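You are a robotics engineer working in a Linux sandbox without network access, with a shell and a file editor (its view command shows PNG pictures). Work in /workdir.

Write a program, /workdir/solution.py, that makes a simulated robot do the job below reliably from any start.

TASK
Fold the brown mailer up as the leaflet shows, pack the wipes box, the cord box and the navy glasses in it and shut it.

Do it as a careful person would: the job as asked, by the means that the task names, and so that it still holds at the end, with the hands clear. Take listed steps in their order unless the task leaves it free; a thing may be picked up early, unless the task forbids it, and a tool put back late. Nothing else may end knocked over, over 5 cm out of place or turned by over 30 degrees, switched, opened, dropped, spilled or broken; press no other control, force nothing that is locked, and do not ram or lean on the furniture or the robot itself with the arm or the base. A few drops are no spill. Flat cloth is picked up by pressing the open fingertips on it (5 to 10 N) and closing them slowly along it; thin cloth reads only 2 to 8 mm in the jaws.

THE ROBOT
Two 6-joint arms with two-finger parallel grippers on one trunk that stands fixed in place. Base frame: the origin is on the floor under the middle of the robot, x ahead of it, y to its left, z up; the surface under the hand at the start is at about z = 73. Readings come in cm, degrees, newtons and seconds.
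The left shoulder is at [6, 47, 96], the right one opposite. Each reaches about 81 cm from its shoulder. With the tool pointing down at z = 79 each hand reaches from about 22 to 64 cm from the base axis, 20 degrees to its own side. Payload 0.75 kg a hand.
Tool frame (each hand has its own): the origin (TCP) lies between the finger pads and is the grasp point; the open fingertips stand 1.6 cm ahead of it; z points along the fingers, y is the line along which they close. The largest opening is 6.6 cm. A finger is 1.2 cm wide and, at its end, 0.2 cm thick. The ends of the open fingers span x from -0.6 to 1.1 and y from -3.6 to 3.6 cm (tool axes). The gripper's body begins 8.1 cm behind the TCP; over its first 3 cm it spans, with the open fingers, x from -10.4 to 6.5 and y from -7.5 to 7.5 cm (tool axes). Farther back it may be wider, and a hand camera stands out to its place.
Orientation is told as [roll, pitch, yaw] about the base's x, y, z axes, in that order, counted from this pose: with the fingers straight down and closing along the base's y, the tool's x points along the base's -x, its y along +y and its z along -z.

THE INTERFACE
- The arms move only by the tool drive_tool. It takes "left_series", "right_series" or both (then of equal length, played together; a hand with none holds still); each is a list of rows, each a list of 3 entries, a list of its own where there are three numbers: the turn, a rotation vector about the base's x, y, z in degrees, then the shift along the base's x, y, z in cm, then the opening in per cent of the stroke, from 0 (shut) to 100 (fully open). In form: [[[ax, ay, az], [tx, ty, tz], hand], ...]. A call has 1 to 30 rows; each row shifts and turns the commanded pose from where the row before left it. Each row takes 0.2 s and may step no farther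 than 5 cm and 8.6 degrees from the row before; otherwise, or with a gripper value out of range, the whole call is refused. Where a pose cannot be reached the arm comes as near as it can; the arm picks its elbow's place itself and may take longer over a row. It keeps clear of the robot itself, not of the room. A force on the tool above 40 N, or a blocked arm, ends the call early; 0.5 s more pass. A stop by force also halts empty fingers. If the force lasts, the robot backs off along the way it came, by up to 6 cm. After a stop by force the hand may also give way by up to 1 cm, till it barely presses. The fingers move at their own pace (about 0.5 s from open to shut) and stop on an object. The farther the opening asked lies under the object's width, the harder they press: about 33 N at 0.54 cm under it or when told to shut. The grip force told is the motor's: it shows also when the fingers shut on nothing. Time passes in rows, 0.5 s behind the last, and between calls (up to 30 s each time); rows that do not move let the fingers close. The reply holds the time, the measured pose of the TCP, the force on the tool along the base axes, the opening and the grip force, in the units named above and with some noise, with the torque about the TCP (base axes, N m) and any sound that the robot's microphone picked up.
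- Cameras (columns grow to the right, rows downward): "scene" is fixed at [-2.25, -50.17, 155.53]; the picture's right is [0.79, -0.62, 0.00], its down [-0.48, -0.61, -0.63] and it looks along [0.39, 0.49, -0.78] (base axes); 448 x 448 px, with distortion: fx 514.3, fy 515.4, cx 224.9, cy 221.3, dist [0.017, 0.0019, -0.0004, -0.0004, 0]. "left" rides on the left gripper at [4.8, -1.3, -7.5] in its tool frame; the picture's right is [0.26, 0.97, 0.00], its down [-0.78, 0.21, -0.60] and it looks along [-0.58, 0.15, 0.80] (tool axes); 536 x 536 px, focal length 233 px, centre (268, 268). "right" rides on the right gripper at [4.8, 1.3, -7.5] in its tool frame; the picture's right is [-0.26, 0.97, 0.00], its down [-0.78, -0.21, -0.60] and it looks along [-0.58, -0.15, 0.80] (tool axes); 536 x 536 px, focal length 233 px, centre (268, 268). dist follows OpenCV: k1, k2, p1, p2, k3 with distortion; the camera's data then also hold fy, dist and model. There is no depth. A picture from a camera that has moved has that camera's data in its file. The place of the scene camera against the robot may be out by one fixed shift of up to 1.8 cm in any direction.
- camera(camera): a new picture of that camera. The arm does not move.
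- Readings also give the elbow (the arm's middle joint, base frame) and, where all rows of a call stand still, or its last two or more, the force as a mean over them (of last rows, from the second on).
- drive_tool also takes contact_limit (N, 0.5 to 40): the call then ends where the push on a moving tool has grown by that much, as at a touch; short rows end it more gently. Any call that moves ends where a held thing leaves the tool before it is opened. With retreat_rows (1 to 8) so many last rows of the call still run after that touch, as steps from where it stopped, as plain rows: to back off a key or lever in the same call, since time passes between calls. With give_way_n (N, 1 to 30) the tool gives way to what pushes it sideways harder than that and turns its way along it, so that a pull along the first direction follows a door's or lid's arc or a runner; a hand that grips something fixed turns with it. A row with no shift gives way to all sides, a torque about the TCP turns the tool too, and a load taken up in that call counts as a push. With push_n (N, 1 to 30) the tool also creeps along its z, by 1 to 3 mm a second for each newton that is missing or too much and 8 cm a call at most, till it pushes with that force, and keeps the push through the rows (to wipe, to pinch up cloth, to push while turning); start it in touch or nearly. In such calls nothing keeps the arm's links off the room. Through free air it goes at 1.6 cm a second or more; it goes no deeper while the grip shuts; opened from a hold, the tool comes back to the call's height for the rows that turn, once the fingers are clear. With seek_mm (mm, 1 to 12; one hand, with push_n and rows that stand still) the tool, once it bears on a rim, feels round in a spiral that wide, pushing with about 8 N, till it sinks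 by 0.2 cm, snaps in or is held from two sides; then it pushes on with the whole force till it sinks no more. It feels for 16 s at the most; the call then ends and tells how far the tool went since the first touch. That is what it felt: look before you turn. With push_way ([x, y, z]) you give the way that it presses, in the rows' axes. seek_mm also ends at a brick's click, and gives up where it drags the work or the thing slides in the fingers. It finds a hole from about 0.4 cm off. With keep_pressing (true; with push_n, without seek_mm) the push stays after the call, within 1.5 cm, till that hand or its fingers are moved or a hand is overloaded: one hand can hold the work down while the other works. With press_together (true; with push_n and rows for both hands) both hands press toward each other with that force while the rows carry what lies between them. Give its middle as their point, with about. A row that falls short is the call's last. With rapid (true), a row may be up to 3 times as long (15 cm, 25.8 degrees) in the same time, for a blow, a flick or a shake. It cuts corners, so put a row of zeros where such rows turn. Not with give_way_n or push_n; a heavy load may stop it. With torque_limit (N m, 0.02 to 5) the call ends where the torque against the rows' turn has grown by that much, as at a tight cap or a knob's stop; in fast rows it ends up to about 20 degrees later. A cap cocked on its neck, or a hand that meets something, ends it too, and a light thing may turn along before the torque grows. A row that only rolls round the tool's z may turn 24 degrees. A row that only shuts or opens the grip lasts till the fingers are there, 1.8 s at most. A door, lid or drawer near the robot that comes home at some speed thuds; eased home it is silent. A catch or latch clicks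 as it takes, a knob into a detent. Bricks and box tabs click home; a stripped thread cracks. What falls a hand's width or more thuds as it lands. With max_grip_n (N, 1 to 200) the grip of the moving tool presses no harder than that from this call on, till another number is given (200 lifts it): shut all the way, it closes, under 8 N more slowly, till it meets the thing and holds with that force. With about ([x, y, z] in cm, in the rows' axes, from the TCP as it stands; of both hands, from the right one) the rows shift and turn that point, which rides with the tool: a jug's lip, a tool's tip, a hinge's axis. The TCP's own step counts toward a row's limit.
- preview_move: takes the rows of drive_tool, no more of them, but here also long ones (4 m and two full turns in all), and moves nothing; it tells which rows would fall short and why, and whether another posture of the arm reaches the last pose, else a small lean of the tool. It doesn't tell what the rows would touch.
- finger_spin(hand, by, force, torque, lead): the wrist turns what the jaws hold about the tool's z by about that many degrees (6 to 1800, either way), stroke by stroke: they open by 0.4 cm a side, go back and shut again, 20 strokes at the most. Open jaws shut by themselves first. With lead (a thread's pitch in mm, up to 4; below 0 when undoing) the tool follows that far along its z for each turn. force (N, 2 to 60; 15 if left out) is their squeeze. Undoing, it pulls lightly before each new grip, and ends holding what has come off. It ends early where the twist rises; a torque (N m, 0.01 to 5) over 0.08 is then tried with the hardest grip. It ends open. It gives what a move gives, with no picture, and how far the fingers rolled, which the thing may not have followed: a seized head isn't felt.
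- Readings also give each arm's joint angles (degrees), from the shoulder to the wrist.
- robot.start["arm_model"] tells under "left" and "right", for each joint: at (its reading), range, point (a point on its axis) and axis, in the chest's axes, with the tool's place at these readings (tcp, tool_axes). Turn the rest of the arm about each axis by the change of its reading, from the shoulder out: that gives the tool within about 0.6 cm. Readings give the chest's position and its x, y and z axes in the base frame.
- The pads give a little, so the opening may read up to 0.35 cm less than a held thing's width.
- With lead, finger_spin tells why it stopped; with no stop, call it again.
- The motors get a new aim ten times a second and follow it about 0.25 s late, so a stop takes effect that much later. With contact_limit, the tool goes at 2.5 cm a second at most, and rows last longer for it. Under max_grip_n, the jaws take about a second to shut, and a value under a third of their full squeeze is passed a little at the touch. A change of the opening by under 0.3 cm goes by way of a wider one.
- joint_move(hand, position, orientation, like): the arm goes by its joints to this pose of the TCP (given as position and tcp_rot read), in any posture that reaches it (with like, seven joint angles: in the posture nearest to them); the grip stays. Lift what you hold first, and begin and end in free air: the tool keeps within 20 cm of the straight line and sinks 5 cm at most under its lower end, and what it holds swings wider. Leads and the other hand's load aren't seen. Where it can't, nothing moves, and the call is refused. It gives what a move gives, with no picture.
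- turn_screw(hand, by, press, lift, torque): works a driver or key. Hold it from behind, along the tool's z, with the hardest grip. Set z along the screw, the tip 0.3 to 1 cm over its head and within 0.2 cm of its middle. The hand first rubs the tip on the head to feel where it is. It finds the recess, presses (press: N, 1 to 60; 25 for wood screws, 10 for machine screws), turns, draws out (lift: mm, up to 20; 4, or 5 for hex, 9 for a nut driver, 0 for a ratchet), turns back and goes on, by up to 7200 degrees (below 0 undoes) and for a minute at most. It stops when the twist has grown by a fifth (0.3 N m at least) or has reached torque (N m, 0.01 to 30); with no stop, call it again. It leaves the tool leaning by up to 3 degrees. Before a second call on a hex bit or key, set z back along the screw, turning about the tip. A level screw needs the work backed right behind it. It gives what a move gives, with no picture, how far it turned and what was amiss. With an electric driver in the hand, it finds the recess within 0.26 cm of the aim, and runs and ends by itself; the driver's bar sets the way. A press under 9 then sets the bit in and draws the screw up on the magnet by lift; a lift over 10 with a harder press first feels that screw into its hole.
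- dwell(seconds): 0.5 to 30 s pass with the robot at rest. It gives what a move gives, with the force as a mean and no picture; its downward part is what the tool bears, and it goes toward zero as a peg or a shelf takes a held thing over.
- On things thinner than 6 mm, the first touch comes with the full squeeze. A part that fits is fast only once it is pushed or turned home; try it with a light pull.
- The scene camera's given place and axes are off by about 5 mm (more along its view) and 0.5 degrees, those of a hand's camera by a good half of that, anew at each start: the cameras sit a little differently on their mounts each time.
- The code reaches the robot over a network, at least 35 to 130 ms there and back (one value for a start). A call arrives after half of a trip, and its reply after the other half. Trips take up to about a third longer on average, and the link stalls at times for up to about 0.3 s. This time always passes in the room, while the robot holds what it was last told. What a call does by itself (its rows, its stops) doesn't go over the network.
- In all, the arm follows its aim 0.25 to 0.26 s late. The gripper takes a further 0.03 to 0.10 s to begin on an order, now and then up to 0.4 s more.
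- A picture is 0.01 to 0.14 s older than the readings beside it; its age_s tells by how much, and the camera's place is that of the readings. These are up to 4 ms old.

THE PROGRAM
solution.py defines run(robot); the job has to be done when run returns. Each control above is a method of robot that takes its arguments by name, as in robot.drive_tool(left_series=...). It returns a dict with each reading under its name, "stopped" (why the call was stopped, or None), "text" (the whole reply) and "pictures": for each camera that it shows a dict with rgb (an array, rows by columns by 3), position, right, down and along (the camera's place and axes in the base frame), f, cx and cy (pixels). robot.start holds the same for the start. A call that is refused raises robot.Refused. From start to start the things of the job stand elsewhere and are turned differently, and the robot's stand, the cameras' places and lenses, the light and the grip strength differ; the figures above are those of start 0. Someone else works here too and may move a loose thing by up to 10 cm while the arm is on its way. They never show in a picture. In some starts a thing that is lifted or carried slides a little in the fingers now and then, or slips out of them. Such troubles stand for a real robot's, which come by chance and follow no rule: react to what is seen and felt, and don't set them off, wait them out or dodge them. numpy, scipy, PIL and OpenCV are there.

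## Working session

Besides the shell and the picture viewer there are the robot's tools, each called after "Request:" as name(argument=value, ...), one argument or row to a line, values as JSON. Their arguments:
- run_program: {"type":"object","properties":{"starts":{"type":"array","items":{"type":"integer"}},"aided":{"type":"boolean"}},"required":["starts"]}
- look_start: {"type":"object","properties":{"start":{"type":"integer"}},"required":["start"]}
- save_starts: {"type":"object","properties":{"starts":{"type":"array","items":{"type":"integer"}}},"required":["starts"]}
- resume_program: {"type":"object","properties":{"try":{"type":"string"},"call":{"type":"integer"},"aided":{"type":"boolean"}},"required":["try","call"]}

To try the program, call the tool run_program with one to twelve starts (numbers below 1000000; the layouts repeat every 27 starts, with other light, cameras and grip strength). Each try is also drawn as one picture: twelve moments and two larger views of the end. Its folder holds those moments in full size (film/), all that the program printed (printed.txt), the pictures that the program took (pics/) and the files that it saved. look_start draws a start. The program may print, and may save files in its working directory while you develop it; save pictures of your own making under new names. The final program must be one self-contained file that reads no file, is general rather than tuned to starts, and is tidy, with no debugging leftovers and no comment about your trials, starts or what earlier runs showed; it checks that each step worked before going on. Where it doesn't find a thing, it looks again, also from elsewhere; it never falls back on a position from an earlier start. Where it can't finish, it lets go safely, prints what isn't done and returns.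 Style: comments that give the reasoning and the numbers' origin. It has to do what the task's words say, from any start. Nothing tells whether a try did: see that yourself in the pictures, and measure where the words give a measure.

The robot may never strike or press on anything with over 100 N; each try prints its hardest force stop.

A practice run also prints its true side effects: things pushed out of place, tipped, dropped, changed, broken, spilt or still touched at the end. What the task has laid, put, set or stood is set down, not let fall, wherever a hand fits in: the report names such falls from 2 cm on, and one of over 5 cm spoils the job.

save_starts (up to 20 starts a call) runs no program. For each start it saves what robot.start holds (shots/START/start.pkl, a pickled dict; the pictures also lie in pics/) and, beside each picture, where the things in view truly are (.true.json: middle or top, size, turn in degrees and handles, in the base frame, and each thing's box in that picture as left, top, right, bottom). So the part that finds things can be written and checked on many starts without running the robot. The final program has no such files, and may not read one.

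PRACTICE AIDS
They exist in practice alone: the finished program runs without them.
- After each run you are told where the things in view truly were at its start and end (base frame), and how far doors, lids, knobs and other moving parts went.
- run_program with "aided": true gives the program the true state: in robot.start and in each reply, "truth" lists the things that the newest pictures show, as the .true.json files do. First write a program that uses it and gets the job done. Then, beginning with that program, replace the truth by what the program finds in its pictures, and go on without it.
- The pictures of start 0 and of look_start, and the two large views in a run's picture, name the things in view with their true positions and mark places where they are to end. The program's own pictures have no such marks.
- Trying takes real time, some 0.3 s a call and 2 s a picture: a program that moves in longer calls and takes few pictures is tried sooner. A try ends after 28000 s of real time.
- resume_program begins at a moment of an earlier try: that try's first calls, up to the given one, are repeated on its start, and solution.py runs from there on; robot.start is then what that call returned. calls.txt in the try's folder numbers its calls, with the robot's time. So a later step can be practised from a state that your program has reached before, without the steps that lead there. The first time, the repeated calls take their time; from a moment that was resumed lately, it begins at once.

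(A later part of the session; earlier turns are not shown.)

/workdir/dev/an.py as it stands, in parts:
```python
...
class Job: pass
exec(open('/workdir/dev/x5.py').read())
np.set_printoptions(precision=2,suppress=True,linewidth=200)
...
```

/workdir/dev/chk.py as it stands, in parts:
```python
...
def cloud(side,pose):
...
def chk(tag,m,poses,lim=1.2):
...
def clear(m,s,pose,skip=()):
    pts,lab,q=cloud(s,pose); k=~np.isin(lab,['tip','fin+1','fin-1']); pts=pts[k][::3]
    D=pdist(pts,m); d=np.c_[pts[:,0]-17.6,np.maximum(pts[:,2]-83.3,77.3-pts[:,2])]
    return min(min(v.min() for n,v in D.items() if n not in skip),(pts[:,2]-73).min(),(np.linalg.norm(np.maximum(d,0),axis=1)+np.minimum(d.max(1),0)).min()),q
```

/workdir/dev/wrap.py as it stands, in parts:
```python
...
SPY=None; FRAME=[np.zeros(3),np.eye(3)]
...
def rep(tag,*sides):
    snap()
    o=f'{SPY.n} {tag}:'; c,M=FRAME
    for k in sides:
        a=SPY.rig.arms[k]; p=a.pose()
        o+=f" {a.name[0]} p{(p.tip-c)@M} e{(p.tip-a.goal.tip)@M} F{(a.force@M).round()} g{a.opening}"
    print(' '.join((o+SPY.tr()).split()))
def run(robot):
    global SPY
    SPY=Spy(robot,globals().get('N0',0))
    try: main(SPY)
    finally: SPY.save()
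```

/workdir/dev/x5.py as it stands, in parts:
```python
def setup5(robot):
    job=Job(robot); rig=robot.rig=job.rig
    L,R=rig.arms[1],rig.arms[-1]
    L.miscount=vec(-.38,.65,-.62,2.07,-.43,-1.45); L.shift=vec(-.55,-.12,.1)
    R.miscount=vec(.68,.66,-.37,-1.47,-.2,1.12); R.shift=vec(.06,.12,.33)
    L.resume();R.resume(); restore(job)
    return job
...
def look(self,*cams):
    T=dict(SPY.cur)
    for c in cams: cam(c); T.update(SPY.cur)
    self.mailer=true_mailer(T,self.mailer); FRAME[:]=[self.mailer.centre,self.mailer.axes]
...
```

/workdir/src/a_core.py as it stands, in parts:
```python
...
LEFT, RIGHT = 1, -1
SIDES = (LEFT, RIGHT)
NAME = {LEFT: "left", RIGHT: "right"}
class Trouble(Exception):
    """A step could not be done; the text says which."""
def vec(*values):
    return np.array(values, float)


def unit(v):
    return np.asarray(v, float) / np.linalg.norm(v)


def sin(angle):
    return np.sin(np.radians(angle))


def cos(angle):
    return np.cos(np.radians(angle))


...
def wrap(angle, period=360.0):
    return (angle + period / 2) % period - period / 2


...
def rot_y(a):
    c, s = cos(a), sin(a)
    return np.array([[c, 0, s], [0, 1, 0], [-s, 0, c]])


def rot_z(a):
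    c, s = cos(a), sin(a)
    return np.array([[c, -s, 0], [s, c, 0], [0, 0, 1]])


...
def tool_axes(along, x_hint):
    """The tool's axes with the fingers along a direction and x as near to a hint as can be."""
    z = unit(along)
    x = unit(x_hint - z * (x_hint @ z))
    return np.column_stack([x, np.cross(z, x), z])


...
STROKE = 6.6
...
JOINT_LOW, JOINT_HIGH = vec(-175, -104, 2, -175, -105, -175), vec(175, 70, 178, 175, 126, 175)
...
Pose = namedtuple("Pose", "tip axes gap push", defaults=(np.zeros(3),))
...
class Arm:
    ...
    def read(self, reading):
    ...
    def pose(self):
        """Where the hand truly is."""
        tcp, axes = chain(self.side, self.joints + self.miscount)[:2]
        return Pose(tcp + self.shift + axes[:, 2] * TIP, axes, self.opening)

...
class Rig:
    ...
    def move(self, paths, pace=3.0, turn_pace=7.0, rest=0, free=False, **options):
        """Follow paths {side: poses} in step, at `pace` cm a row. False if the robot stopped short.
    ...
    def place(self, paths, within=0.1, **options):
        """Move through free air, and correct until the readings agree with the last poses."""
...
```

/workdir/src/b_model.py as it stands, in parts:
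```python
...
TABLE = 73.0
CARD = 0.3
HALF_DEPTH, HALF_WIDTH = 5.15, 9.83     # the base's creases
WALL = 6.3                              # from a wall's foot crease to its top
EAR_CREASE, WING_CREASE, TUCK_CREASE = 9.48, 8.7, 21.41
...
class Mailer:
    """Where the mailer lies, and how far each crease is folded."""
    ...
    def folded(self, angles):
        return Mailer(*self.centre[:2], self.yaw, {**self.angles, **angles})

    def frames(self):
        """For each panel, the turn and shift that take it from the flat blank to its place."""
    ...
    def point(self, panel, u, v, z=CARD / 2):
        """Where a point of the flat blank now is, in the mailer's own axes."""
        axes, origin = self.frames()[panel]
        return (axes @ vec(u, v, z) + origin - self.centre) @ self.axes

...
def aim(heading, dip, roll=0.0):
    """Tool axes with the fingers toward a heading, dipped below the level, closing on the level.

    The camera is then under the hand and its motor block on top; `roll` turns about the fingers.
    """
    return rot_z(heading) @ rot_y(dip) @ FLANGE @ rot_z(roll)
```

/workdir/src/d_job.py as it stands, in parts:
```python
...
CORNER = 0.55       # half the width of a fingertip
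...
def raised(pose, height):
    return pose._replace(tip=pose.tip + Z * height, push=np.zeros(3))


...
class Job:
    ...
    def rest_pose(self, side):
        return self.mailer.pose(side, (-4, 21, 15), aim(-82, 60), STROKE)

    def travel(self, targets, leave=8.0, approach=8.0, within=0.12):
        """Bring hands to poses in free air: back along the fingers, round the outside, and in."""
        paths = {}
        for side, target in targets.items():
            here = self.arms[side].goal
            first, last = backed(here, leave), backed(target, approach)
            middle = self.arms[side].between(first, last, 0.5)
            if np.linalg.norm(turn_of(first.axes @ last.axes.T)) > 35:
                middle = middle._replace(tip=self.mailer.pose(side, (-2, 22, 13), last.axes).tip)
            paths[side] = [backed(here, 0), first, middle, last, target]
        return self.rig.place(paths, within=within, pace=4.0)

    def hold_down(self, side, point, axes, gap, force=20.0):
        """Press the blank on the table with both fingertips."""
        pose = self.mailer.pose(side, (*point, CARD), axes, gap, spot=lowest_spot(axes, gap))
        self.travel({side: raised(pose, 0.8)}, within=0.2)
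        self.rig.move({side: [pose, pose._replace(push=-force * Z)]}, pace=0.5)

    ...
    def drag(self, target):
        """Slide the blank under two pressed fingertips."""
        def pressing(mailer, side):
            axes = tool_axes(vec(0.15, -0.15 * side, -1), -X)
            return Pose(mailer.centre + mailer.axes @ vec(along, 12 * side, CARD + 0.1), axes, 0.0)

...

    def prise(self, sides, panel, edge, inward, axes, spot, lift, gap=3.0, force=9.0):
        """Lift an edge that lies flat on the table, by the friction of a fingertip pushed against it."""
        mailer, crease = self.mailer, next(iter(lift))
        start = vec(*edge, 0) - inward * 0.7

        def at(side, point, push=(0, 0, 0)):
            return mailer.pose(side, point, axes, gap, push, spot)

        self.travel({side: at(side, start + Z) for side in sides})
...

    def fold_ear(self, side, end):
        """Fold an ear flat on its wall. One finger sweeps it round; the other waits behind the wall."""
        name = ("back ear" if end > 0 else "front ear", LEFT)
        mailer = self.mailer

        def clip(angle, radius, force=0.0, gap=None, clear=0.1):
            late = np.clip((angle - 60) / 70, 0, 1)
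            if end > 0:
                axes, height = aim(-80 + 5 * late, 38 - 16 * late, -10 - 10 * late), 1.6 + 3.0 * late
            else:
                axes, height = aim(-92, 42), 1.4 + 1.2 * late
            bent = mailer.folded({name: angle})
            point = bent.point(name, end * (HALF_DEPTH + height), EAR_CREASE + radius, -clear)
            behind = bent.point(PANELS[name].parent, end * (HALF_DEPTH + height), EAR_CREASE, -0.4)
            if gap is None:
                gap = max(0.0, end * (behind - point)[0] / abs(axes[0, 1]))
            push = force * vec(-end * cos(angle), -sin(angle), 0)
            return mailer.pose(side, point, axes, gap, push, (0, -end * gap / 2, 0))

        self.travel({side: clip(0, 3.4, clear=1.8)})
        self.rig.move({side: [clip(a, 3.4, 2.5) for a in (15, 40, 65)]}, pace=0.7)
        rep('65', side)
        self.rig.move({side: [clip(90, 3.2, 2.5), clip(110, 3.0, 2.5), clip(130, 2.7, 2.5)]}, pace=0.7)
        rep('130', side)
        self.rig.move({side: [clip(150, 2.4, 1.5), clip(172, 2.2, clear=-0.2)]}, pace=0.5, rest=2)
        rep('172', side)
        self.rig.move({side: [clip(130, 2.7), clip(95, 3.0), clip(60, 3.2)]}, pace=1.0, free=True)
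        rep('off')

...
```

Request:
resume_program(
  try="016_start5",
  call=5,
  aided=true,
)

```text
start 5: the program ran to its end; ended at 59 s after 28 calls; force stops 0; side effects: order box is still touched; picture: runs/018_start5/film.png
truly, at the start (base frame, cm): brown mailer middle [33.8, 1.3, 73.1], turned -87.0 degrees; wipes box middle [56.7, -19.9, 73.8], turned 136.0 degrees; brown mailer inside top [34.2, 1.4, 73.3], turned -87.0 degrees; cord box middle [57.9, 21.3, 73.8], turned 0.0 degrees; navy glasses middle [33.9, -26.8, 74.3], turned -11.0 degrees; brown mailer left outer wall middle [33.1, 14.3, 73.1], turned to -0.0 degrees (shut 90.0, open 0.0); brown mailer left back ear middle [41.3, 13.5, 73.1], turned to 0.0 degrees (shut 90.0, open 0.0); brown mailer left wall top middle [32.9, 17.8, 73.1], turned to -0.0 degrees (shut 90.0, open 0.0); brown mailer back wall middle [42.1, 1.8, 73.1], turned to -0.0 degrees (shut 90.0, open 0.0); brown mailer left front ear middle [25.0, 12.6, 73.1], turned to -0.0 degrees (shut 90.0, open 0.0); brown mailer front wall middle [25.5, 0.9, 73.1], turned to -0.0 degrees (shut 90.0, open 0.0); navy glasses right temple middle [33.5, -25.9, 73.8], turned to 87.6 degrees (shut 88.0, open 0.0); brown mailer left inner wall middle [32.7, 21.2, 73.1], turned to -0.0 degrees (shut 90.0, open 0.0); navy glasses left temple middle [34.5, -26.0, 73.2], turned to 85.0 degrees (shut 85.0, open 0.0); brown mailer left lid wing middle [49.6, 13.2, 73.1], turned to 0.0 degrees (shut 90.0, open 0.0); orange sunglasses middle [39.6, -44.9, 73.9], turned -87.0 degrees
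truly, at the end (base frame, cm): brown mailer middle [36.6, 0.4, 73.1], turned -89.0 degrees; wipes box middle [56.7, -19.9, 73.8], turned 136.0 degrees; brown mailer inside top [37.0, 0.4, 73.3], turned -89.0 degrees; cord box middle [57.9, 21.3, 73.8], turned 0.0 degrees; navy glasses middle [33.9, -26.8, 74.3], turned -11.0 degrees; brown mailer front wall middle [28.3, 0.2, 73.2], turned to 0.1 degrees (shut 90.0, open 0.0); brown mailer left front ear middle [28.2, 11.9, 73.2], turned to 0.0 degrees (shut 90.0, open 0.0); brown mailer right front ear middle [28.7, -11.6, 73.2], turned to 0.0 degrees (shut 90.0, open 0.0); brown mailer back wall middle [44.9, 0.6, 73.1], turned to -0.0 degrees (shut 90.0, open 0.0); brown mailer right outer wall middle [36.9, -12.6, 73.2], turned to 0.0 degrees (shut 90.0, open 0.0); brown mailer left outer wall middle [36.3, 13.4, 73.2], turned to 0.0 degrees (shut 90.0, open 0.0); brown mailer left wall top middle [36.2, 16.9, 73.2], turned to -0.0 degrees (shut 90.0, open 0.0); brown mailer right wall top middle [37.0, -16.1, 73.2], turned to -0.0 degrees (shut 90.0, open 0.0); brown mailer right back ear middle [45.0, -11.2, 73.2], turned to 0.3 degrees (shut 90.0, open 0.0); brown mailer left back ear middle [44.5, 12.3, 73.2], turned to 0.3 degrees (shut 90.0, open 0.0); brown mailer left inner wall middle [36.1, 20.3, 73.2], turned to -0.0 degrees (shut 90.0, open 0.0)
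truly, parts that move: brown mailer left outer wall turns from 90 (shut) to 0 (open) degrees: -0 at the start, -0 to -0 on the way, 0 at the end; brown mailer left back ear turns from 90 (shut) to 0 (open) degrees: 0 at the start, 0 to 0.3 on the way, 0.3 at the end; brown mailer left wall top turns from 90 (shut) to 0 (open) degrees: -0 at the start, -0 to -0 on the way, -0 at the end; brown mailer back wall turns from 90 (shut) to 0 (open) degrees: -0 at the start, -0 to -0 on the way, -0 at the end; brown mailer left front ear turns from 90 (shut) to 0 (open) degrees: -0 at the start, -0 to -0 on the way, 0 at the end; brown mailer front wall turns from 90 (shut) to 0 (open) degrees: -0 at the start, -0 to 0.1 on the way, 0.1 at the end; navy glasses right temple turns from 88 (shut) to 0 (open) degrees: 87.6 at the start, 87.6 to 87.6 on the way, 87.6 at the end; brown mailer left inner wall turns from 90 (shut) to 0 (open) degrees: -0 at the start, -0 to -0 on the way, -0 at the end
8 held: r p[10.19 1.3 0.34] e[ 0.2 -0.19 -0.25] F[-0. -0. 22.] g0.0 | M[36.6, 0.4, 73.2] 1 t0
12 touch: l p[19.86 9.22 0.6 ] e[-0.04 0.01 -0.07] F[-1. 3. 10.] g2.95 | M[36.6, 0.4, 73.2] 1 t0
13 in: l p[19. 8.98 0.63] e[-0.25 0.03 0.03] F[11. 2. 2.] g3.15 | M[36.6, 0.4, 73.2] 1 t0
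14 8: l p[18.9 9.01 1.64] e[-0.28 0.06 -0.2 ] F[11. 2. -3.] g3.17 | M[36.6, 0.4, 73.2] 1 t0 llw=2 l=6
15 16: l p[18.68 9.01 2.76] e[-0.26 0.06 -0.31] F[13. 1. -2.] g3.2 | M[36.6, 0.4, 73.2] 1 t0 llw=5 l=13
16 24: l p[18.3 9.04 3.9 ] e[-0.24 0.09 -0.35] F[12. 1. -0.] g3.17 | M[36.6, 0.4, 73.2] 1 t0 llw=6 l=21
17 32: l p[17.69 9.06 5.14] e[-0.28 0.11 -0.23] F[12. 2. 0.] g3.17 | M[36.5, 0.3, 73.2] 1 t0 llw=6 l=30
18 40: l p[13.42 6.24 4.71] e[-3.84 -2.71 -1.67] F[ 3. -1. -2.] g3.0 | M[36.5, 0.3, 73.2] 1 t0 l=6
19 off: | M[36.5, 0.3, 73.2] 1 t0 l=6
23 held: r p[-3.31 -0.52 0.39] e[ 0.11 -0.08 -0.2 ] F[-3. -6. 27.] g0.0 | M[36.6, 0.4, 73.1] 1 t0
28 touch: l p[-9.02 4.71 0.1 ] e[-0.15 0.22 -0.53] F[-0. -0. 0.] g6.6 | M[36.6, 0.4, 73.1] 1 t0
29 in: l p[-8.74 4.61 -0.1 ] e[-0.57 0.13 -0.2 ] F[-17. 10. 6.] g6.6 | M[36.6, 0.4, 73.1] 1 t0
30 8: l p[-8.73 4.68 -0.05] e[-0.6 0.2 -1.02] F[-12. -5. -10.] g6.6 | M[36.6, 0.4, 73.1] 1 t0
31 16: l p[-4.22 5.34 2.49] e[3.75 0.85 0.66] F[ 1. 1. -1.] g6.6 | M[36.6, 0.4, 73.1] 1 t0
32 off: | M[36.6, 0.4, 73.1] 1 t0
```

```bash
cd /workdir; cat > /tmp/a.py <<'E'
exec(open('dev/chk.py').read())
m=Mailer(36,0,0,{'lid':10})
for a,dip in ((0,42),(10,30),(30,25),(60,25),(85,25),(110,25),(130,30),(150,40)):
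  for hd,roll in((-85,0),):
    b=m.folded({'back':a})
    chk(f'{a} {dip}',b,{1:b.pose(1,b.point('lid',23.2,8.1,-1.2),aim(hd,dip,roll),spot=(0,0,-2)),-1:m.pose(-1,(-1,5,.3) if a<90 else (0,17,.3),aim(-90,58,180),4)})
E
python3 /tmp/a.py
```

```text
0 42: [l q[-25 72 44 -55 51 91]!! fin-1/tuck=-0.8 fin+1/tuck=-0.4 fin-1/table=-0.2 cam/table=0.4 fin+1/table=-0.2] [r q[ 47 40 102 59 25 84]] hands 20.6 rail/rail
10 30: [l q[-23 68 53 -74 53 107] fin-1/tuck=-0.7 fin+1/tuck=-0.1] [r q[ 47 40 102 59 25 84]] hands 21.4 rail/cam
30 25: [l q[-23 56 67 -82 54 114] fin-1/tuck=-0.8] [r q[ 47 40 102 59 25 84]] hands 19.4 tip/rail
60 25: [l q[-27 39 89 -87 50 119] fin-1/tuck=-0.6] [r q[ 47 40 102 59 25 84]] hands 16.4 tip/rail
85 25: [l q[-32 27 107 -95 47 127] fin-1/tuck=-0.2] [r q[ 47 40 102 59 25 84] rail/lid=-0.3 rail/back ear=1.0 rail/wing=-2.3] hands 12.9 tip/cam
110 25: [l q[ -38 20 122 -110 44 141] fin-1/tuck=-0.0] [r q[ 32 33 119 71 28 57]] hands 22.8 tip/cam
130 30: [l q[ -46 20 130 -121 40 150] fin-1/tuck=0.0] [r q[ 32 33 119 71 28 57]] hands 23.3 tip/cam
150 40: [l q[ -53 23 132 -128 31 154] rail/slab=0.8] [r q[ 32 33 119 71 28 57]] hands 24.9 tip/fin-1
```

```bash
cd /workdir
python3 - <<'E'
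s=open('src/d_job.py').read()
a=s.index("    def prise("); b=s.index("    def fold_ear(")
s=s[:a]+'''    def prise(self, sides, crease, edge, inward, axes, spot, angle, force):
        """Lift an edge that lies flat on the table, by the friction of a fingertip pushed against it.

        The hand turns half as far as the panel, or the edge would roll off the fingertip.
        """
        def at(side, point, push=(0, 0, 0), lift=0.0):
            fold, half = (Mailer(0, 0, 0, {crease: lift * share}) for share in (1, 0.5))
            return self.mailer.pose(side, fold.point(crease, *point), half.frames()[crease][0] @ axes, STROKE,
                                    fold.frames()[crease][0] @ push, spot)

        start = vec(*edge, 0.1) - inward * 0.7
        self.travel({side: at(side, start + Z) for side in sides}, approach=4)
        self.go({side: [at(side, start), at(side, start, -7 * Z)] for side in sides}, pace=0.4)
        rep('touch', *sides)
        edges = {side: vec(*edge, 0.1 + (self.arms[side].pose().tip - at(side, start).tip)[2]) for side in sides}
        self.go({side: [at(side, edges[side], -2 * Z), at(side, edges[side], force * inward - 2 * Z),
                        *(at(side, edges[side], force * inward + 2.5 * Z, lift) for lift in np.linspace(4, angle, 6))]
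                 for side in sides}, pace=0.4)
        rep('up', *sides)
        self.go({side: [at(side, edges[side], lift=angle), at(side, edges[side] - 2 * inward, lift=angle)]
                 for side in sides}, pace=1.0, free=True)
        rep('off')

    def peg(self, side, back, front=0.0, depth=2.0):
        """The shut fingers behind the side edge of the tuck flap, with the back wall at an angle.

        With `front`, the blank is also tipped up about the front wall's crease.
        """
        pivot = vec(-HALF_DEPTH, 0, CARD / 2)
        bent = self.mailer.folded({"back": back})
        point = pivot + rot_y(-front) @ (bent.point("lid", 23.4, 8.1, -1.2) - pivot)
        slope = back + front
        axes = aim(np.interp(slope, (10, 60), (-74, -85)), np.interp(slope, (0, 15, 100, 130), (42, 27, 27, 35)))
        pose = bent.pose(side, point, axes, spot=(0, 0, -2.0))
        pose = raised(pose, max(0.0, TABLE + 0.55 - pose.tip[2]))
        return pose._replace(tip=pose.tip + unit(pose.axes[:, 2] * (1, 1, 0)) * (depth - 2.0))

    def lift_lid(self, side=LEFT):
        self.hold_down(-side, (10, -1))
        self.look()
        self.prise([side], "lid", (20.4, 9.9), rot_z(22) @ -X, rot_z(22) @ rot_y(5) @ aim(-90, 55),
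                   (CORNER, STROKE / 2, 0), 44, 11)

    def raise_back(self, side=LEFT):
        self.hold_down(-side, (-1.5, 3))
        self.look()
        angle = self.mailer.angles["back"]
        self.travel({side: self.peg(side, angle - 2, depth=-0.5)}, leave=3, approach=3)
        self.go({side: [self.peg(side, a, depth=2.4) for a in (angle - 2, angle + 6, angle + 15)]}, pace=0.7)
        rep('peg15', side)
        self.go({side: [self.peg(side, a, depth=2.4) for a in (30, 45, 60, 75)]}, pace=1.5)
        rep('peg', side)
        self.go({side: [self.peg(side, a) for a in (60, 45, 24)] + [self.peg(side, 24, depth=-2)]}, pace=2.0, free=True)
        rep('peg off')

    def tip_blank(self, side=LEFT):
        self.hold_down(-side, (-7.0, 0.5))
        self.look()
        angle = self.mailer.angles["back"]
        self.travel({side: self.peg(side, angle - 5, depth=-2)}, leave=3, approach=3)
        way = [(angle - 5, 0), (50, 5), (65, 12), (65, 25), (65, 40)]
        self.go({side: [self.peg(side, *angles) for angles in way]}, pace=1.5)
        rep('tipped', *SIDES)
        self.go({side: [self.peg(side, *angles) for angles in ((50, 30), (angle - 8, 12), (angle - 8, 12, -3))]},
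                pace=2.0, free=True)
        rep('off')

    def front_finger(self, side, angle, across, force=0.0, radius=5.0):
        """The shut fingertips against the outside of the front wall."""
        bent = self.mailer.folded({"front": angle})
        push = force * vec(sin(max(angle, 60)), 0, cos(max(angle, 60)))
        lean = np.interp(angle, (30, 100, 150), (8, 20, 26))
        return bent.pose(side, bent.point("front", -HALF_DEPTH - radius, across, 0), rot_y(-lean) @ aim(-90, 75, 180),
                         3.0, push, (-CORNER, 1.5, 0))

    def raise_front(self, side=LEFT):
        self.hold_down(-side, (2.5, 1.5))
        self.look()
        mailer, angle = self.mailer, self.mailer.angles["front"]

        def hook(angle, force=0.0, clear=0.0):
            edge = mailer.folded({"front": angle}).point("front", -11.43, 5.5, 0)
            depth = np.interp(angle, (25, 90), (min(1.2, start - 0.3), 1.2))
            return mailer.pose(side, edge - clear * X, rot_y(-4 - 0.15 * angle) @ aim(-90, 75, 180), STROKE,
                               force * vec(1, 0, 0.4 * cos(angle)), (-CORNER, STROKE / 2 + 0.1, -depth))

        start = WALL * sin(angle)
        self.travel({side: hook(angle, clear=0.8)}, approach=4)
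        self.go({side: [hook(angle, 5), hook(35, 7), hook(50, 6)]}, pace=0.5)
        rep('50', side)
        self.go({side: [hook(65, 5), hook(80, 4), hook(95, 4)]}, pace=0.8)
        rep('95', side)
        self.go({side: [hook(70), hook(45, clear=0.8), raised(hook(45, clear=0.8), 4)]}, pace=1.5, free=True)
        rep('off')

    def crease_back(self, side=LEFT):
        self.hold_down(-side, (0, 17.5), aim(-90, 45), STROKE)
        self.look()
        mailer, angle = self.mailer, self.mailer.angles["back"]

        def press(angle, along, force=0.0):
            bent = mailer.folded({"back": angle})
            return bent.pose(side, bent.point("lid", along, 3, -0.4), aim(-88, 48), push=-force * Z)

        self.travel({side: self.peg(side, angle - 5, depth=-2)}, leave=3, approach=3)
        self.go({side: [self.peg(side, a) for a in (angle - 5, 55, 70, 85, 100, 115)]}, pace=1.5)
        rep('115', *SIDES)
        self.go({side: [self.peg(side, 125), press(138, 15), press(152, 11)]}, pace=1.5)
        rep('152', *SIDES)
        self.go({side: [press(168, 11, 6)]}, pace=1.0, rest=2)
        rep('170', *SIDES)
        self.go({side: [press(150, 11), press(130, 17), self.peg(side, 110), self.peg(side, 95),
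                        self.peg(side, 72), self.peg(side, 72, depth=-4)]}, pace=1.5, free=True)
        rep('off')

    def crease_front(self, side=LEFT):
        self.look()
        self.travel({side: self.front_finger(side, 25, 2.5, radius=6.3)}, leave=6, approach=6, within=0.3)
        self.go({side: [self.front_finger(side, 50, 2.5, 2), self.front_finger(side, 75, 2.5, 4, 4.6),
                        self.front_finger(side, 100, 2.5, 4, 4.6)]}, pace=1.0)
        rep('100', *SIDES)
        self.go({side: [self.front_finger(side, a, 2.5, 5, 4.6) for a in (125, 150, 170)]}, pace=1.0, rest=2)
        rep('170', *SIDES)
        self.go({side: [self.front_finger(side, a, 2.5, 0, 4.6) for a in (150, 120, 95, 65)]}, pace=1.0, free=True)
        rep('off')

'''+s[b:]
s=s.replace('''    def hold_down(self, side, point, axes, gap, force=20.0):''','''    def go(self, paths, **options):
        if not self.rig.move(paths, **options):
            raise Trouble("an arm was stopped on its way")

    def hold_down(self, side, point, axes=aim(-90, 58, 180), gap=0.0, force=22.0):''')
s=s.replace("        return self.rig.place(paths, within=within, pace=4.0)","""        if not self.rig.place(paths, within=within, pace=4.0):
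            raise Trouble("an arm was stopped on its way")""")
s=s.replace("""            axes = tool_axes(vec(0.15, -0.15 * side, -1), -X)
            return Pose(mailer.centre + mailer.axes @ vec(along, 12 * side, CARD + 0.1), axes, 0.0)""","""            return mailer.pose(side, (along, 12, CARD + 0.2), aim(-90, 68, 180))""")
open('src/d_job.py','w').write(s)
E
cat > dev/e15.py <<'E'
def need(job,k,lo):
    job.look('scene'); rep('look')
    if job.mailer.angles[k]<lo: raise SystemExit(f'{k} only {job.mailer.angles[k]}')
def main(robot):
    job=setup5(robot); job.look()
    try:
        job.lift_lid(); need(job,'lid',6)
        job.raise_back(); need(job,'back',20)
        job.drag(Mailer(38.5,0.5,0)); need(job,'back',20)
        job.tip_blank(); need(job,'front',8)
        job.raise_front(); need(job,'front',30)
        job.crease_back(); need(job,'back',70)
        job.crease_front(); need(job,'front',70)
    except (Trouble,SystemExit) as e: rep('ABORT '+str(e),1,-1)
E
./mk e15
```

```text
(no output)
```

Request:
run_program(
  starts=[5],
  aided=true,
)

```text
start 5: the program ran to its end; ended at 147 s after 59 calls; force stops 0; side effects: order box right inner is still touched; picture: runs/019_start5/film.png
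truly, at the start (base frame, cm): brown mailer middle [33.8, 1.3, 73.1], turned -87.0 degrees; wipes box middle [56.7, -19.9, 73.8], turned 136.0 degrees; brown mailer inside top [34.2, 1.4, 73.3], turned -87.0 degrees; cord box middle [57.9, 21.3, 73.8], turned 0.0 degrees; navy glasses middle [33.9, -26.8, 74.3], turned -11.0 degrees; brown mailer left outer wall middle [33.1, 14.3, 73.1], turned to -0.0 degrees (shut 90.0, open 0.0); brown mailer left back ear middle [41.3, 13.5, 73.1], turned to 0.0 degrees (shut 90.0, open 0.0); brown mailer left wall top middle [32.9, 17.8, 73.1], turned to -0.0 degrees (shut 90.0, open 0.0); brown mailer back wall middle [42.1, 1.8, 73.1], turned to -0.0 degrees (shut 90.0, open 0.0); brown mailer left front ear middle [25.0, 12.6, 73.1], turned to -0.0 degrees (shut 90.0, open 0.0); brown mailer front wall middle [25.5, 0.9, 73.1], turned to -0.0 degrees (shut 90.0, open 0.0); navy glasses right temple middle [33.5, -25.9, 73.8], turned to 87.6 degrees (shut 88.0, open 0.0); brown mailer left inner wall middle [32.7, 21.2, 73.1], turned to -0.0 degrees (shut 90.0, open 0.0); navy glasses left temple middle [34.5, -26.0, 73.2], turned to 85.0 degrees (shut 85.0, open 0.0); brown mailer left lid wing middle [49.6, 13.2, 73.1], turned to 0.0 degrees (shut 90.0, open 0.0); orange sunglasses middle [39.6, -44.9, 73.9], turned -87.0 degrees
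truly, at the end (base frame, cm): brown mailer middle [34.3, 0.7, 73.2], turned -78.0 degrees; wipes box middle [56.7, -19.9, 73.8], turned 136.0 degrees; brown mailer inside top [34.7, 0.8, 73.3], turned -78.0 degrees; cord box middle [57.9, 21.3, 73.8], turned 0.0 degrees; navy glasses middle [33.9, -26.8, 74.3], turned -11.0 degrees; brown mailer right inner wall middle [38.5, -18.7, 73.1], turned to 1.5 degrees (shut 90.0, open 0.0); brown mailer right wall top middle [37.8, -15.4, 73.1], turned to -1.0 degrees (shut 90.0, open 0.0); brown mailer right outer wall middle [37.1, -12.0, 73.2], turned to -0.5 degrees (shut 90.0, open 0.0); brown mailer right back ear middle [42.8, -9.5, 76.0], turned to -1.4 degrees (shut 90.0, open 0.0); navy glasses left temple middle [34.5, -26.0, 73.2], turned to 85.0 degrees (shut 85.0, open 0.0); brown mailer left lid wing middle [39.1, 13.0, 84.1], turned to 1.4 degrees (shut 90.0, open 0.0); navy glasses right temple middle [33.5, -25.9, 73.8], turned to 87.6 degrees (shut 88.0, open 0.0); brown mailer right front ear middle [29.8, -12.3, 75.4], turned to 0.1 degrees (shut 90.0, open 0.0); brown mailer tuck flap middle [41.7, 2.3, 91.9], turned to 1.0 degrees (shut 90.0, open 0.0); brown mailer right lid wing middle [43.8, -8.5, 84.2], turned to 0.1 degrees (shut 90.0, open 0.0); brown mailer lid middle [41.5, 2.3, 84.1], turned to 16.6 degrees (shut 90.0, open 0.0)
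truly, parts that move: brown mailer left outer wall turns from 90 (shut) to 0 (open) degrees: -0 at the start, -0 to 2.6 on the way, 0.2 at the end; brown mailer left back ear turns from 90 (shut) to 0 (open) degrees: 0 at the start, -2.8 to 0.3 on the way, -1.9 at the end; brown mailer left wall top turns from 90 (shut) to 0 (open) degrees: -0 at the start, -0 to 0.3 on the way, 0.2 at the end; brown mailer back wall turns from 90 (shut) to 0 (open) degrees: -0 at the start, -0 to 138.2 on the way, 134.7 at the end; brown mailer left front ear turns from 90 (shut) to 0 (open) degrees: -0 at the start, -0 to 0.1 on the way, 0.1 at the end; brown mailer front wall turns from 90 (shut) to 0 (open) degrees: -0 at the start, -0 to 98.9 on the way, 47.6 at the end; navy glasses right temple turns from 88 (shut) to 0 (open) degrees: 87.6 at the start, 87.6 to 87.6 on the way, 87.6 at the end; brown mailer left inner wall turns from 90 (shut) to 0 (open) degrees: -0 at the start, -0 to -0 on the way, -0 at the end
6 touch: l p[18.27 8.58 0.61] e[ 0.08 0.06 -0.09] F[-4. 3. 10.] g6.55 | M[33.8, 1.3, 73.2] 3 t0
7 up: l p[14.97 8.51 5.29] e[-0.14 0.25 -0.47] F[9. 1. 1.] g6.6 | M[33.6, 1.2, 73.2] 4 t0 llw=7 l=38
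8 off: | M[33.6, 1.2, 73.2] 4 t0 l=12
9 look: | M[33.6, 1.2, 73.2] 4 t0 l=12
15 peg15: l p[23.39 6.63 4.18] e[ 0.31 0.64 -0.85] F[ 2. 1. -3.] g0.0 | M[34.0, 1.2, 73.1] 2 t0 bw=6 l=21
16 peg: l p[ 9.92 6.81 16.49] e[ 0.91 0.89 -0.69] F[ 4. 1. -4.] g0.0 | M[34.0, 1.1, 73.1] 2 t0 bw=59 l=31
17 peg off: | M[34.1, 1.1, 73.1] 2 t0 bw=23 l=15
18 look: | M[34.1, 1.1, 73.1] 2 t0 bw=23 l=15
23 look: | M[37.7, 0.8, 73.2] 1 t0 rwt=1
32 tipped: l p[-3.14 6.51 23.09] e[0.46 0.16 0.18] F[ 4. -0. -1.] g0.0 r p[-7.15 -0.1 0.39] e[-0.13 -0.06 -0.2 ] F[-1. -4. 24.] g0.0 | M[36.8, 0.7, 76.1] 1 t34 bw=61 fw=34 low=3 l=28 row=3 tf=1
33 off: | M[37.7, 0.8, 73.9] 1 t9 bw=28 fw=9 low=2 l=16 row=2 rwt=1 tf=1
34 look: | M[37.7, 0.8, 73.9] 1 t9 bw=28 fw=9 low=2 l=16 row=2 rwt=1 tf=1
43 50: l p[-5.74 4.54 5. ] e[ 0.09 -0.2 0.18] F[-5. 2. -0.] g6.6 | M[37.6, 0.5, 73.1] 2 t0 bw=24 fw=52 l=14 rwt=1
44 95: l p[-1.22 4.49 6.74] e[-0.02 -0.17 0.22] F[-5. 3. -1.] g6.6 | M[37.6, 0.5, 73.1] 2 t0 bw=24 fw=99 l=14 rwt=1
45 off: | M[37.6, 0.5, 73.1] 2 t0 bw=24 fw=48 l=14 rwt=1
46 look: | M[37.6, 0.5, 73.1] 2 t0 bw=24 fw=48 l=14 rwt=1
55 115: l p[-3.47 6.65 15.16] e[0.31 0.26 0.16] F[ 3. -1. -0.] g0.0 r p[ 0.34 -16.93 0.96] e[0.34 0.25 0.27] F[-0. 0. 26.] g6.6 | M[37.5, 0.6, 73.3] 2 t1 l=27 riw=2 rwt=-1 tf=1
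56 152: l p[0.62 2.6 4.96] e[ 0.46 -0.4 1.43] F[-4. 6. 13.] g0.0 r p[ 0.35 -16.92 0.95] e[0.35 0.26 0.26] F[-0. 1. 26.] g6.6 | M[37.6, 0.6, 73.1] 2 t0 bw=138 fw=48 lbe=-3 l=17 rbe=-3 riw=1 rwt=-1
57 170: l p[0.73 3.84 1.92] e[ 1.31 0.84 -0.11] F[5. 0. 6.] g0.0 r p[ 0.35 -16.86 0.96] e[0.35 0.32 0.28] F[-0. 0. 26.] g6.6 | M[34.8, 0.7, 73.2] 11 t0 bw=135 lbe=-2 l=16 rbe=-2 riw=1 rwt=-1
58 off: | M[34.3, 0.7, 73.2] 12 t0 llw=1 l=17 rbe=-1 riw=2 rwt=-1 tf=1
59 look: | M[34.3, 0.7, 73.2] 12 t0 llw=1 l=17 rbe=-1 riw=2 rwt=-1 tf=1
59 ABORT back only 24.0: l p[14.25 9.58 17.15] e[0. 0. 0.] F[ 2. -2. -1.] g0.0 r p[ 0.51 -17.46 0.95] e[0.41 0.26 0.27] F[-1. -0. 28.] g6.6 | M[34.3, 0.7, 73.2] 12 t0 llw=1 l=17 rbe=-1 riw=2 rwt=-1 tf=1
```

```bash
cd /workdir
cat >> dev/chk.py <<'E'
def search(ways,hds,dips,rolls,side=1,top=8,skip=(),other=None):
    res=[]; tree=cKDTree(cloud(-side,other)[0]) if other else None
    for o in itertools.product(hds,dips,rolls):
        worst=9; qs=[]
        for m,f in ways:
            p=f(aim(*o)); c,q=clear(m,side,p,skip); qs.append(q.round().astype(int))
            if tree: c=min(c,tree.query(cloud(side,p)[0][::5])[0].min())
            worst=min(worst,c,(q[4]-10)/5,((q-JOINT_LOW).min())/4,((JOINT_HIGH-q).min())/4)
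            if worst<-.5: break
        if np.ptp(np.array(qs)[:,5])>150: worst=-1
        res.append((round(worst,1),o,qs[0],qs[-1]))
    for r in sorted(res,key=lambda r:-r[0])[:top]: print(*r)
E
cat > /tmp/a.py <<'E'
exec(open('dev/chk.py').read())
for end in(1,-1):
    n=('back ear' if end>0 else 'front ear',1); ways=[]
    for a,r in((-25,3.6),(60,3.4),(140,3.0)):
        m=Mailer(38,0,0,{'back':71,'front':70,'lid':17,n:max(a,0)})
        pt=m.folded({n:a}).point(n,end*(5.15+2.2),9.48+r,-.4)
        ways.append((m,lambda ax,m=m,pt=pt:m.pose(1,pt,ax)))
    search(ways,(-110,-100,-90,-80,-70,-60),(25,32,40,50,60),range(-180,180,30),other=m.pose(-1,(-1.5,6,.5),aim(-90,58,180)))
    print()
chk('hold',m,{-1:m.pose(-1,(-1.5,6,.5),aim(-90,58,180))})
E
python3 /tmp/a.py
```

```text
1.3 (-60, 40, 120) [ -33   40  113 -132   28  -86] [ -43   37  114 -146   24  -80]
1.1 (-80, 40, -90) [-26  43 104 -93  38  45] [ -35   40  107 -101   33   46]
1.1 (-80, 40, 90) [ -26   43  104  -93   38 -135] [ -35   40  107 -101   33 -134]
1.1 (-70, 40, -90) [ -29   41  109 -111   32   53] [ -39   38  111 -121   28   56]
1.1 (-70, 40, 90) [ -29   41  109 -111   32 -127] [ -39   38  111 -121   28 -124]
1.0 (-60, 40, -90) [ -33   40  113 -132   28   64] [ -43   37  114 -146   24   70]
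1.0 (-60, 40, -60) [ -33   40  113 -132   28   94] [ -43   37  114 -146   24  100]
1.0 (-60, 40, -30) [ -33   40  113 -132   28  124] [ -43   37  114 -146   24  130]

3.4 (-90, 50, -120) [ -40   31  127 -101   30   24] [-42  34 113 -83  29   2]
3.4 (-90, 50, 0) [ -40   31  127 -101   30  144] [-42  34 113 -83  29 122]
3.3 (-100, 60, 120) [ -42   30  120  -64   28 -126] [ -44   35  104  -49   33 -144]
3.2 (-100, 50, 120) [ -38   32  123  -85   35 -101] [ -40   36  108  -71   36 -120]
3.1 (-90, 50, -30) [ -40   31  127 -101   30  114] [-42  34 113 -83  29  92]
3.0 (-100, 50, 90) [ -38   32  123  -85   35 -131] [ -40   36  108  -71   36 -150]
3.0 (-90, 50, 150) [ -40   31  127 -101   30  -66] [-42  34 113 -83  29 -88]
2.9 (-90, 50, -150) [ -40   31  127 -101   30   -6] [-42  34 113 -83  29 -28]

hold: [r q[ 44 40 102 58 27 84] rail/lid=1.2 rail/wing=1.1]
```

```bash
cd /workdir; python3 - <<'E'
s=open('src/d_job.py').read()
a=s.index("    def front_finger(")
s=s[:a]+'''    def raise_front(self, side=LEFT):
        self.hold_down(-side, (2.5, 1.5))
        self.look()
        mailer, angle = self.mailer, self.mailer.angles["front"]

        def hook(angle, force=0.0, clear=0.0):
            radius, depth = (WALL, np.interp(angle, (25, 90), (min(1.2, start - 0.3), 1.2))) if angle < 105 else (5, 0)
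            edge = mailer.folded({"front": angle}).point("front", -HALF_DEPTH - radius, 5.5, 0)
            return mailer.pose(side, edge - clear * X, rot_y(-4 - 0.15 * angle) @ aim(-90, 75, 180), STROKE,
                               force * unit((1, 0, np.interp(angle, (20, 90, 135), (0.4, 0, -1.5)))),
                               (-CORNER, STROKE / 2 + 0.1, -depth))

        start = WALL * sin(angle)
        self.travel({side: hook(angle, clear=0.8)}, approach=4)
        self.go({side: [hook(angle, 5), hook(35, 7), hook(50, 6)]}, pace=0.5)
        self.go({side: [hook(65, 5), hook(80, 4), hook(95, 4), hook(115, 4), hook(135, 4)]}, pace=0.8, rest=2)
        rep('135', side)
        self.go({side: [hook(110), hook(85), hook(62, clear=0.8)]}, pace=1.5, free=True)
        rep('off')
        self.go({side: [hook(80, 2), hook(95, 4), hook(115, 4), hook(135, 4), hook(137, 20)]}, pace=0.8, rest=8)
        rep('135 hard', side)
        self.go({side: [hook(135), hook(110), hook(85), hook(62, clear=0.8), raised(hook(62, clear=0.8), 3)]}, pace=1.5, free=True)
        rep('off')

    def crease_back(self, side=LEFT):
        self.hold_down(-side, (0, 17.5), aim(-90, 45), STROKE)
        self.look()
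        mailer, angle = self.mailer, self.mailer.angles["back"]

        def press(angle, along, force=0.0):
            bent = mailer.folded({"back": angle})
            return bent.pose(side, bent.point("lid", along, 3, -0.4), aim(-88, 48), push=force * vec(-0.3, 0, -1))

        self.travel({side: self.peg(side, angle - 5, depth=-2)}, leave=3, approach=3)
        self.go({side: [self.peg(side, a) for a in (angle - 5, 55, 70, 85, 100, 115, 130, 146)]}, pace=1.5)
        rep('146', *SIDES)
        self.go({side: [*(self.peg(side, a) for a in (130, 115, 100, 80, 62)), self.peg(side, 62, depth=-4)]},
                pace=2.5, free=True)
        rep('off')

    def fold_ear(self, side, end):
        name = ("back ear" if end > 0 else "front ear", LEFT)
        mailer = self.mailer
        axes = aim(-75, 40, -90) if end > 0 else aim(-90, 50, -100)

        def sweep(angle, radius, force=0.0):
            bent = mailer.folded({name: angle})
            point = bent.point(name, end * (HALF_DEPTH + 2.2), EAR_CREASE + radius, -0.4)
            inside = bent.point(name, end * (HALF_DEPTH + 2.2), EAR_CREASE + radius, 0.6)
            return mailer.pose(side, point, axes, push=force * (inside - point))

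        self.travel({side: sweep(-28, 3.8)})
        self.go({side: [sweep(a, 3.4, 2.5) for a in (15, 40, 65, 90)]}, pace=0.7)
        rep('90', side)
        self.go({side: [sweep(115, 3.2, 2.5), sweep(140, 3.0, 2.5)]}, pace=0.7)
        rep('140', side)
        self.go({side: [sweep(160, 3.0, 2.5)]}, pace=0.7)
        rep('160', side)
        self.go({side: [sweep(130, 3.0), sweep(95, 3.0), sweep(55, 3.2)]}, pace=1.0, free=True)
        rep('off')

    def fold_ears(self, side):
        self.travel({side: self.rest_pose(side)}, approach=0, within=2)
        self.hold_down(-side, (-1.5, 6))
        for end in (1, -1):
            self.look('scene', NAME[side])
            self.fold_ear(side, end)
'''
s=s.replace("(-4, 21, 15), aim(-82, 60), STROKE","(-2, 21, 15), aim(-85, 60, -120), STROKE")
open('src/d_job.py','w').write(s)
s=open('dev/wrap.py').read()
s=s.replace("    try: main(SPY)\n","    try: main(SPY)\n    except Trouble as e: rep('ABORT '+str(e),1,-1)\n")
open('dev/wrap.py','w').write(s)
open('dev/x5.py','a').write('''def need(job,k,lo):
    job.look('left','right','scene'); rep('look '+str({(n if isinstance(n,str) else n[0]+str(n[1])):round(a) for n,a in job.mailer.angles.items() if abs(a)>2}))
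    if job.mailer.angles[k]<lo: raise Trouble(f'{k} only {job.mailer.angles[k]}')
''')
E
cat > dev/e15.py <<'E'
def main(robot):
    job=setup5(robot); job.look()
    job.raise_front(); need(job,'front',30)
    job.crease_back(); need(job,'back',60)
    job.fold_ears(1); need(job,('back ear',1),50)
    job.fold_ears(-1); need(job,('back ear',-1),50)
E
./mk e15 19 34
```

```text
(no output)
```

Request:
resume_program(
  try="019_start5",
  call=34,
  aided=true,
)

```text
start 5: the program ran to its end; ended at 197 s after 55 calls; force stops 0; side effects: order box is still touched; picture: runs/020_start5/film.png
truly, at the start (base frame, cm): brown mailer middle [33.8, 1.3, 73.1], turned -87.0 degrees; wipes box middle [56.7, -19.9, 73.8], turned 136.0 degrees; brown mailer inside top [34.2, 1.4, 73.3], turned -87.0 degrees; cord box middle [57.9, 21.3, 73.8], turned 0.0 degrees; navy glasses middle [33.9, -26.8, 74.3], turned -11.0 degrees; brown mailer left outer wall middle [33.1, 14.3, 73.1], turned to -0.0 degrees (shut 90.0, open 0.0); brown mailer left back ear middle [41.3, 13.5, 73.1], turned to 0.0 degrees (shut 90.0, open 0.0); brown mailer left wall top middle [32.9, 17.8, 73.1], turned to -0.0 degrees (shut 90.0, open 0.0); brown mailer back wall middle [42.1, 1.8, 73.1], turned to -0.0 degrees (shut 90.0, open 0.0); brown mailer left front ear middle [25.0, 12.6, 73.1], turned to -0.0 degrees (shut 90.0, open 0.0); brown mailer front wall middle [25.5, 0.9, 73.1], turned to -0.0 degrees (shut 90.0, open 0.0); navy glasses right temple middle [33.5, -25.9, 73.8], turned to 87.6 degrees (shut 88.0, open 0.0); brown mailer left inner wall middle [32.7, 21.2, 73.1], turned to -0.0 degrees (shut 90.0, open 0.0); navy glasses left temple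 middle [34.5, -26.0, 73.2], turned to 85.0 degrees (shut 85.0, open 0.0); brown mailer left lid wing middle [49.6, 13.2, 73.1], turned to 0.0 degrees (shut 90.0, open 0.0); orange sunglasses middle [39.6, -44.9, 73.9], turned -87.0 degrees
truly, at the end (base frame, cm): brown mailer middle [38.0, 0.7, 73.1], turned -90.0 degrees; wipes box middle [56.7, -19.9, 73.8], turned 136.0 degrees; brown mailer inside top [38.4, 0.7, 73.3], turned -90.0 degrees; cord box middle [57.9, 21.3, 73.8], turned 0.0 degrees; navy glasses middle [33.9, -26.8, 74.3], turned -11.0 degrees; brown mailer left front ear middle [33.5, 10.5, 76.8], turned to 82.6 degrees (shut 90.0, open 0.0); brown mailer left outer wall middle [38.1, 13.7, 73.2], turned to 0.0 degrees (shut 90.0, open 0.0); brown mailer left wall top middle [38.1, 17.2, 73.2], turned to 0.2 degrees (shut 90.0, open 0.0); brown mailer right outer wall middle [37.9, -12.3, 73.2], turned to 0.2 degrees (shut 90.0, open 0.0); brown mailer right front ear middle [31.4, -11.0, 75.8], turned to -0.7 degrees (shut 90.0, open 0.0); brown mailer front wall middle [31.4, 0.8, 75.9], turned to 63.1 degrees (shut 90.0, open 0.0); brown mailer left inner wall middle [38.1, 20.6, 73.2], turned to -0.0 degrees (shut 90.0, open 0.0); brown mailer right back ear middle [44.3, -11.1, 75.9], turned to -1.1 degrees (shut 90.0, open 0.0); brown mailer right wall top middle [37.9, -15.8, 73.2], turned to -1.2 degrees (shut 90.0, open 0.0); brown mailer back wall middle [44.4, 0.7, 76.1], turned to 66.4 degrees (shut 90.0, open 0.0); brown mailer right inner wall middle [37.9, -19.1, 73.2], turned to 1.1 degrees (shut 90.0, open 0.0)
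truly, parts that move: brown mailer left outer wall turns from 90 (shut) to 0 (open) degrees: -0 at the start, -0 to 2.6 on the way, 0 at the end; brown mailer left back ear turns from 90 (shut) to 0 (open) degrees: 0 at the start, -0.8 to 42.9 on the way, 42.9 at the end; brown mailer left wall top turns from 90 (shut) to 0 (open) degrees: -0 at the start, -0 to 0.3 on the way, 0.2 at the end; brown mailer back wall turns from 90 (shut) to 0 (open) degrees: -0 at the start, -0 to 66.7 on the way, 66.4 at the end; brown mailer left front ear turns from 90 (shut) to 0 (open) degrees: -0 at the start, -13.6 to 162.9 on the way, 82.6 at the end; brown mailer front wall turns from 90 (shut) to 0 (open) degrees: -0 at the start, -0 to 141.5 on the way, 63.1 at the end; navy glasses right temple turns from 88 (shut) to 0 (open) degrees: 87.6 at the start, 87.6 to 87.6 on the way, 87.6 at the end; brown mailer left inner wall turns from 90 (shut) to 0 (open) degrees: -0 at the start, -0 to -0 on the way, -0 at the end
44 135: l p[1.32 4.73 5.36] e[ 0. -0.24 0.04] F[-4. 1. 3.] g6.6 | M[37.7, 0.6, 73.1] 1 t0 bw=24 fw=132 l=14 rwt=1
45 off: | M[37.7, 0.6, 73.1] 1 t0 bw=24 fw=66 l=14 rwt=1
46 135 hard: l p[1.96 5.35 4.68] e[ 0.52 0.39 -0.53] F[-4. -3. 8.] g6.6 | M[37.7, 0.6, 73.1] 1 t0 bw=24 fw=142 lfe=-14 l=14 rfe=-14
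47 off: | M[37.7, 0.6, 73.1] 1 t0 bw=24 fw=78 l=14 rwt=1
50 look {'front': 78, 'back': 24, 'lid': 14}: | M[37.7, 0.6, 73.1] 1 t0 bw=24 fw=78 l=14
60 146: l p[-10.5 6.23 8.33] e[ 0.17 -0.24 0.39] F[ 2. -1. 6.] g0.0 r p[ 0.35 -17.05 0.96] e[0.42 0.29 0.27] F[-1. 1. 27.] g6.35 | M[37.8, 0.9, 73.2] 1 t0 fw=78 l=30 rbe=-1 riw=2 tf=5
61 off: | M[37.8, 0.9, 73.2] 1 t0 bw=67 fw=78 l=16 rbe=-1 riw=2 tf=2
64 look {'front': 78, 'back': 67, 'lid': 16}: | M[37.8, 0.9, 73.2] 1 t0 rbe=-1 riw=2 rwt=-1 tf=2
74 90: l p[1.08 7.4 4.08] e[-1.83 -2.63 0.57] F[ 1. 0. -1.] g0.0 | M[38.0, 0.7, 73.1] 0 t0 bw=66 fw=78 lbe=43 rbe=-1 rwt=-1
75 140: l p[2.41 5.26 3.62] e[-1.46 -2.28 0.51] F[-1. 1. 1.] g0.0 | M[38.0, 0.7, 73.1] 0 t0 bw=66 fw=78 lbe=43 l=16 rbe=-1 rwt=-1
76 160: l p[3.05 4.59 3.18] e[-1.56 -2.26 0.4 ] F[-1. 2. 2.] g0.0 | M[38.0, 0.7, 73.1] 0 t0 bw=66 fw=78 lbe=43 l=16 rbe=-1 rwt=-1
77 off: | M[38.0, 0.7, 73.1] 0 t0 bw=66 fw=78 lbe=43 rbe=-1 rwt=-1
83 90: l p[-2.38 9.98 3.05] e[-0.09 -0.05 0.03] F[-2. 4. 1.] g0.0 | M[38.0, 0.7, 73.1] 0 t0 bw=66 fw=85 lbe=43 lfe=84 rbe=-1 rwt=-1
84 140: l p[-3.55 7.45 2.89] e[-0.23 -0.09 0.09] F[0. 2. 1.] g0.0 | M[38.0, 0.7, 73.1] 0 t0 bw=66 fw=66 lbe=43 lfe=140 rbe=-1 rwt=-1
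85 160: l p[-4.5 6.81 2.56] e[-0.39 -0.04 -0.06] F[ 2. -1. 2.] g0.0 | M[38.0, 0.7, 73.1] 0 t0 bw=66 fw=63 lbe=43 lfe=163 rbe=-1 rwt=-1
86 off: | M[38.0, 0.7, 73.1] 0 t0 bw=66 fw=63 lbe=43 lfe=83 rbe=-1 rwt=-1
89 look {'front': 63, 'back': 66, 'lid': 16, 'back ear1': 43, 'front ear1': 83}: | M[38.0, 0.7, 73.1] 0 t0 bw=66 fw=63 lfe=83 rbe=-1 riw=1 rwt=-1
89 ABORT ('back ear', 1) only 42.9: l p[-3.45 11.82 2.78] e[0. 0. 0.] F[ 1. -1. -2.] g0.0 r p[-1.52 -5.58 0.4 ] e[ 0.08 -0.15 -0.19] F[ 1. -2. 25.] g0.0 | M[38.0, 0.7, 73.1] 0 t0 bw=66 fw=63 lfe=83 rbe=-1 riw=1 rwt=-1
```

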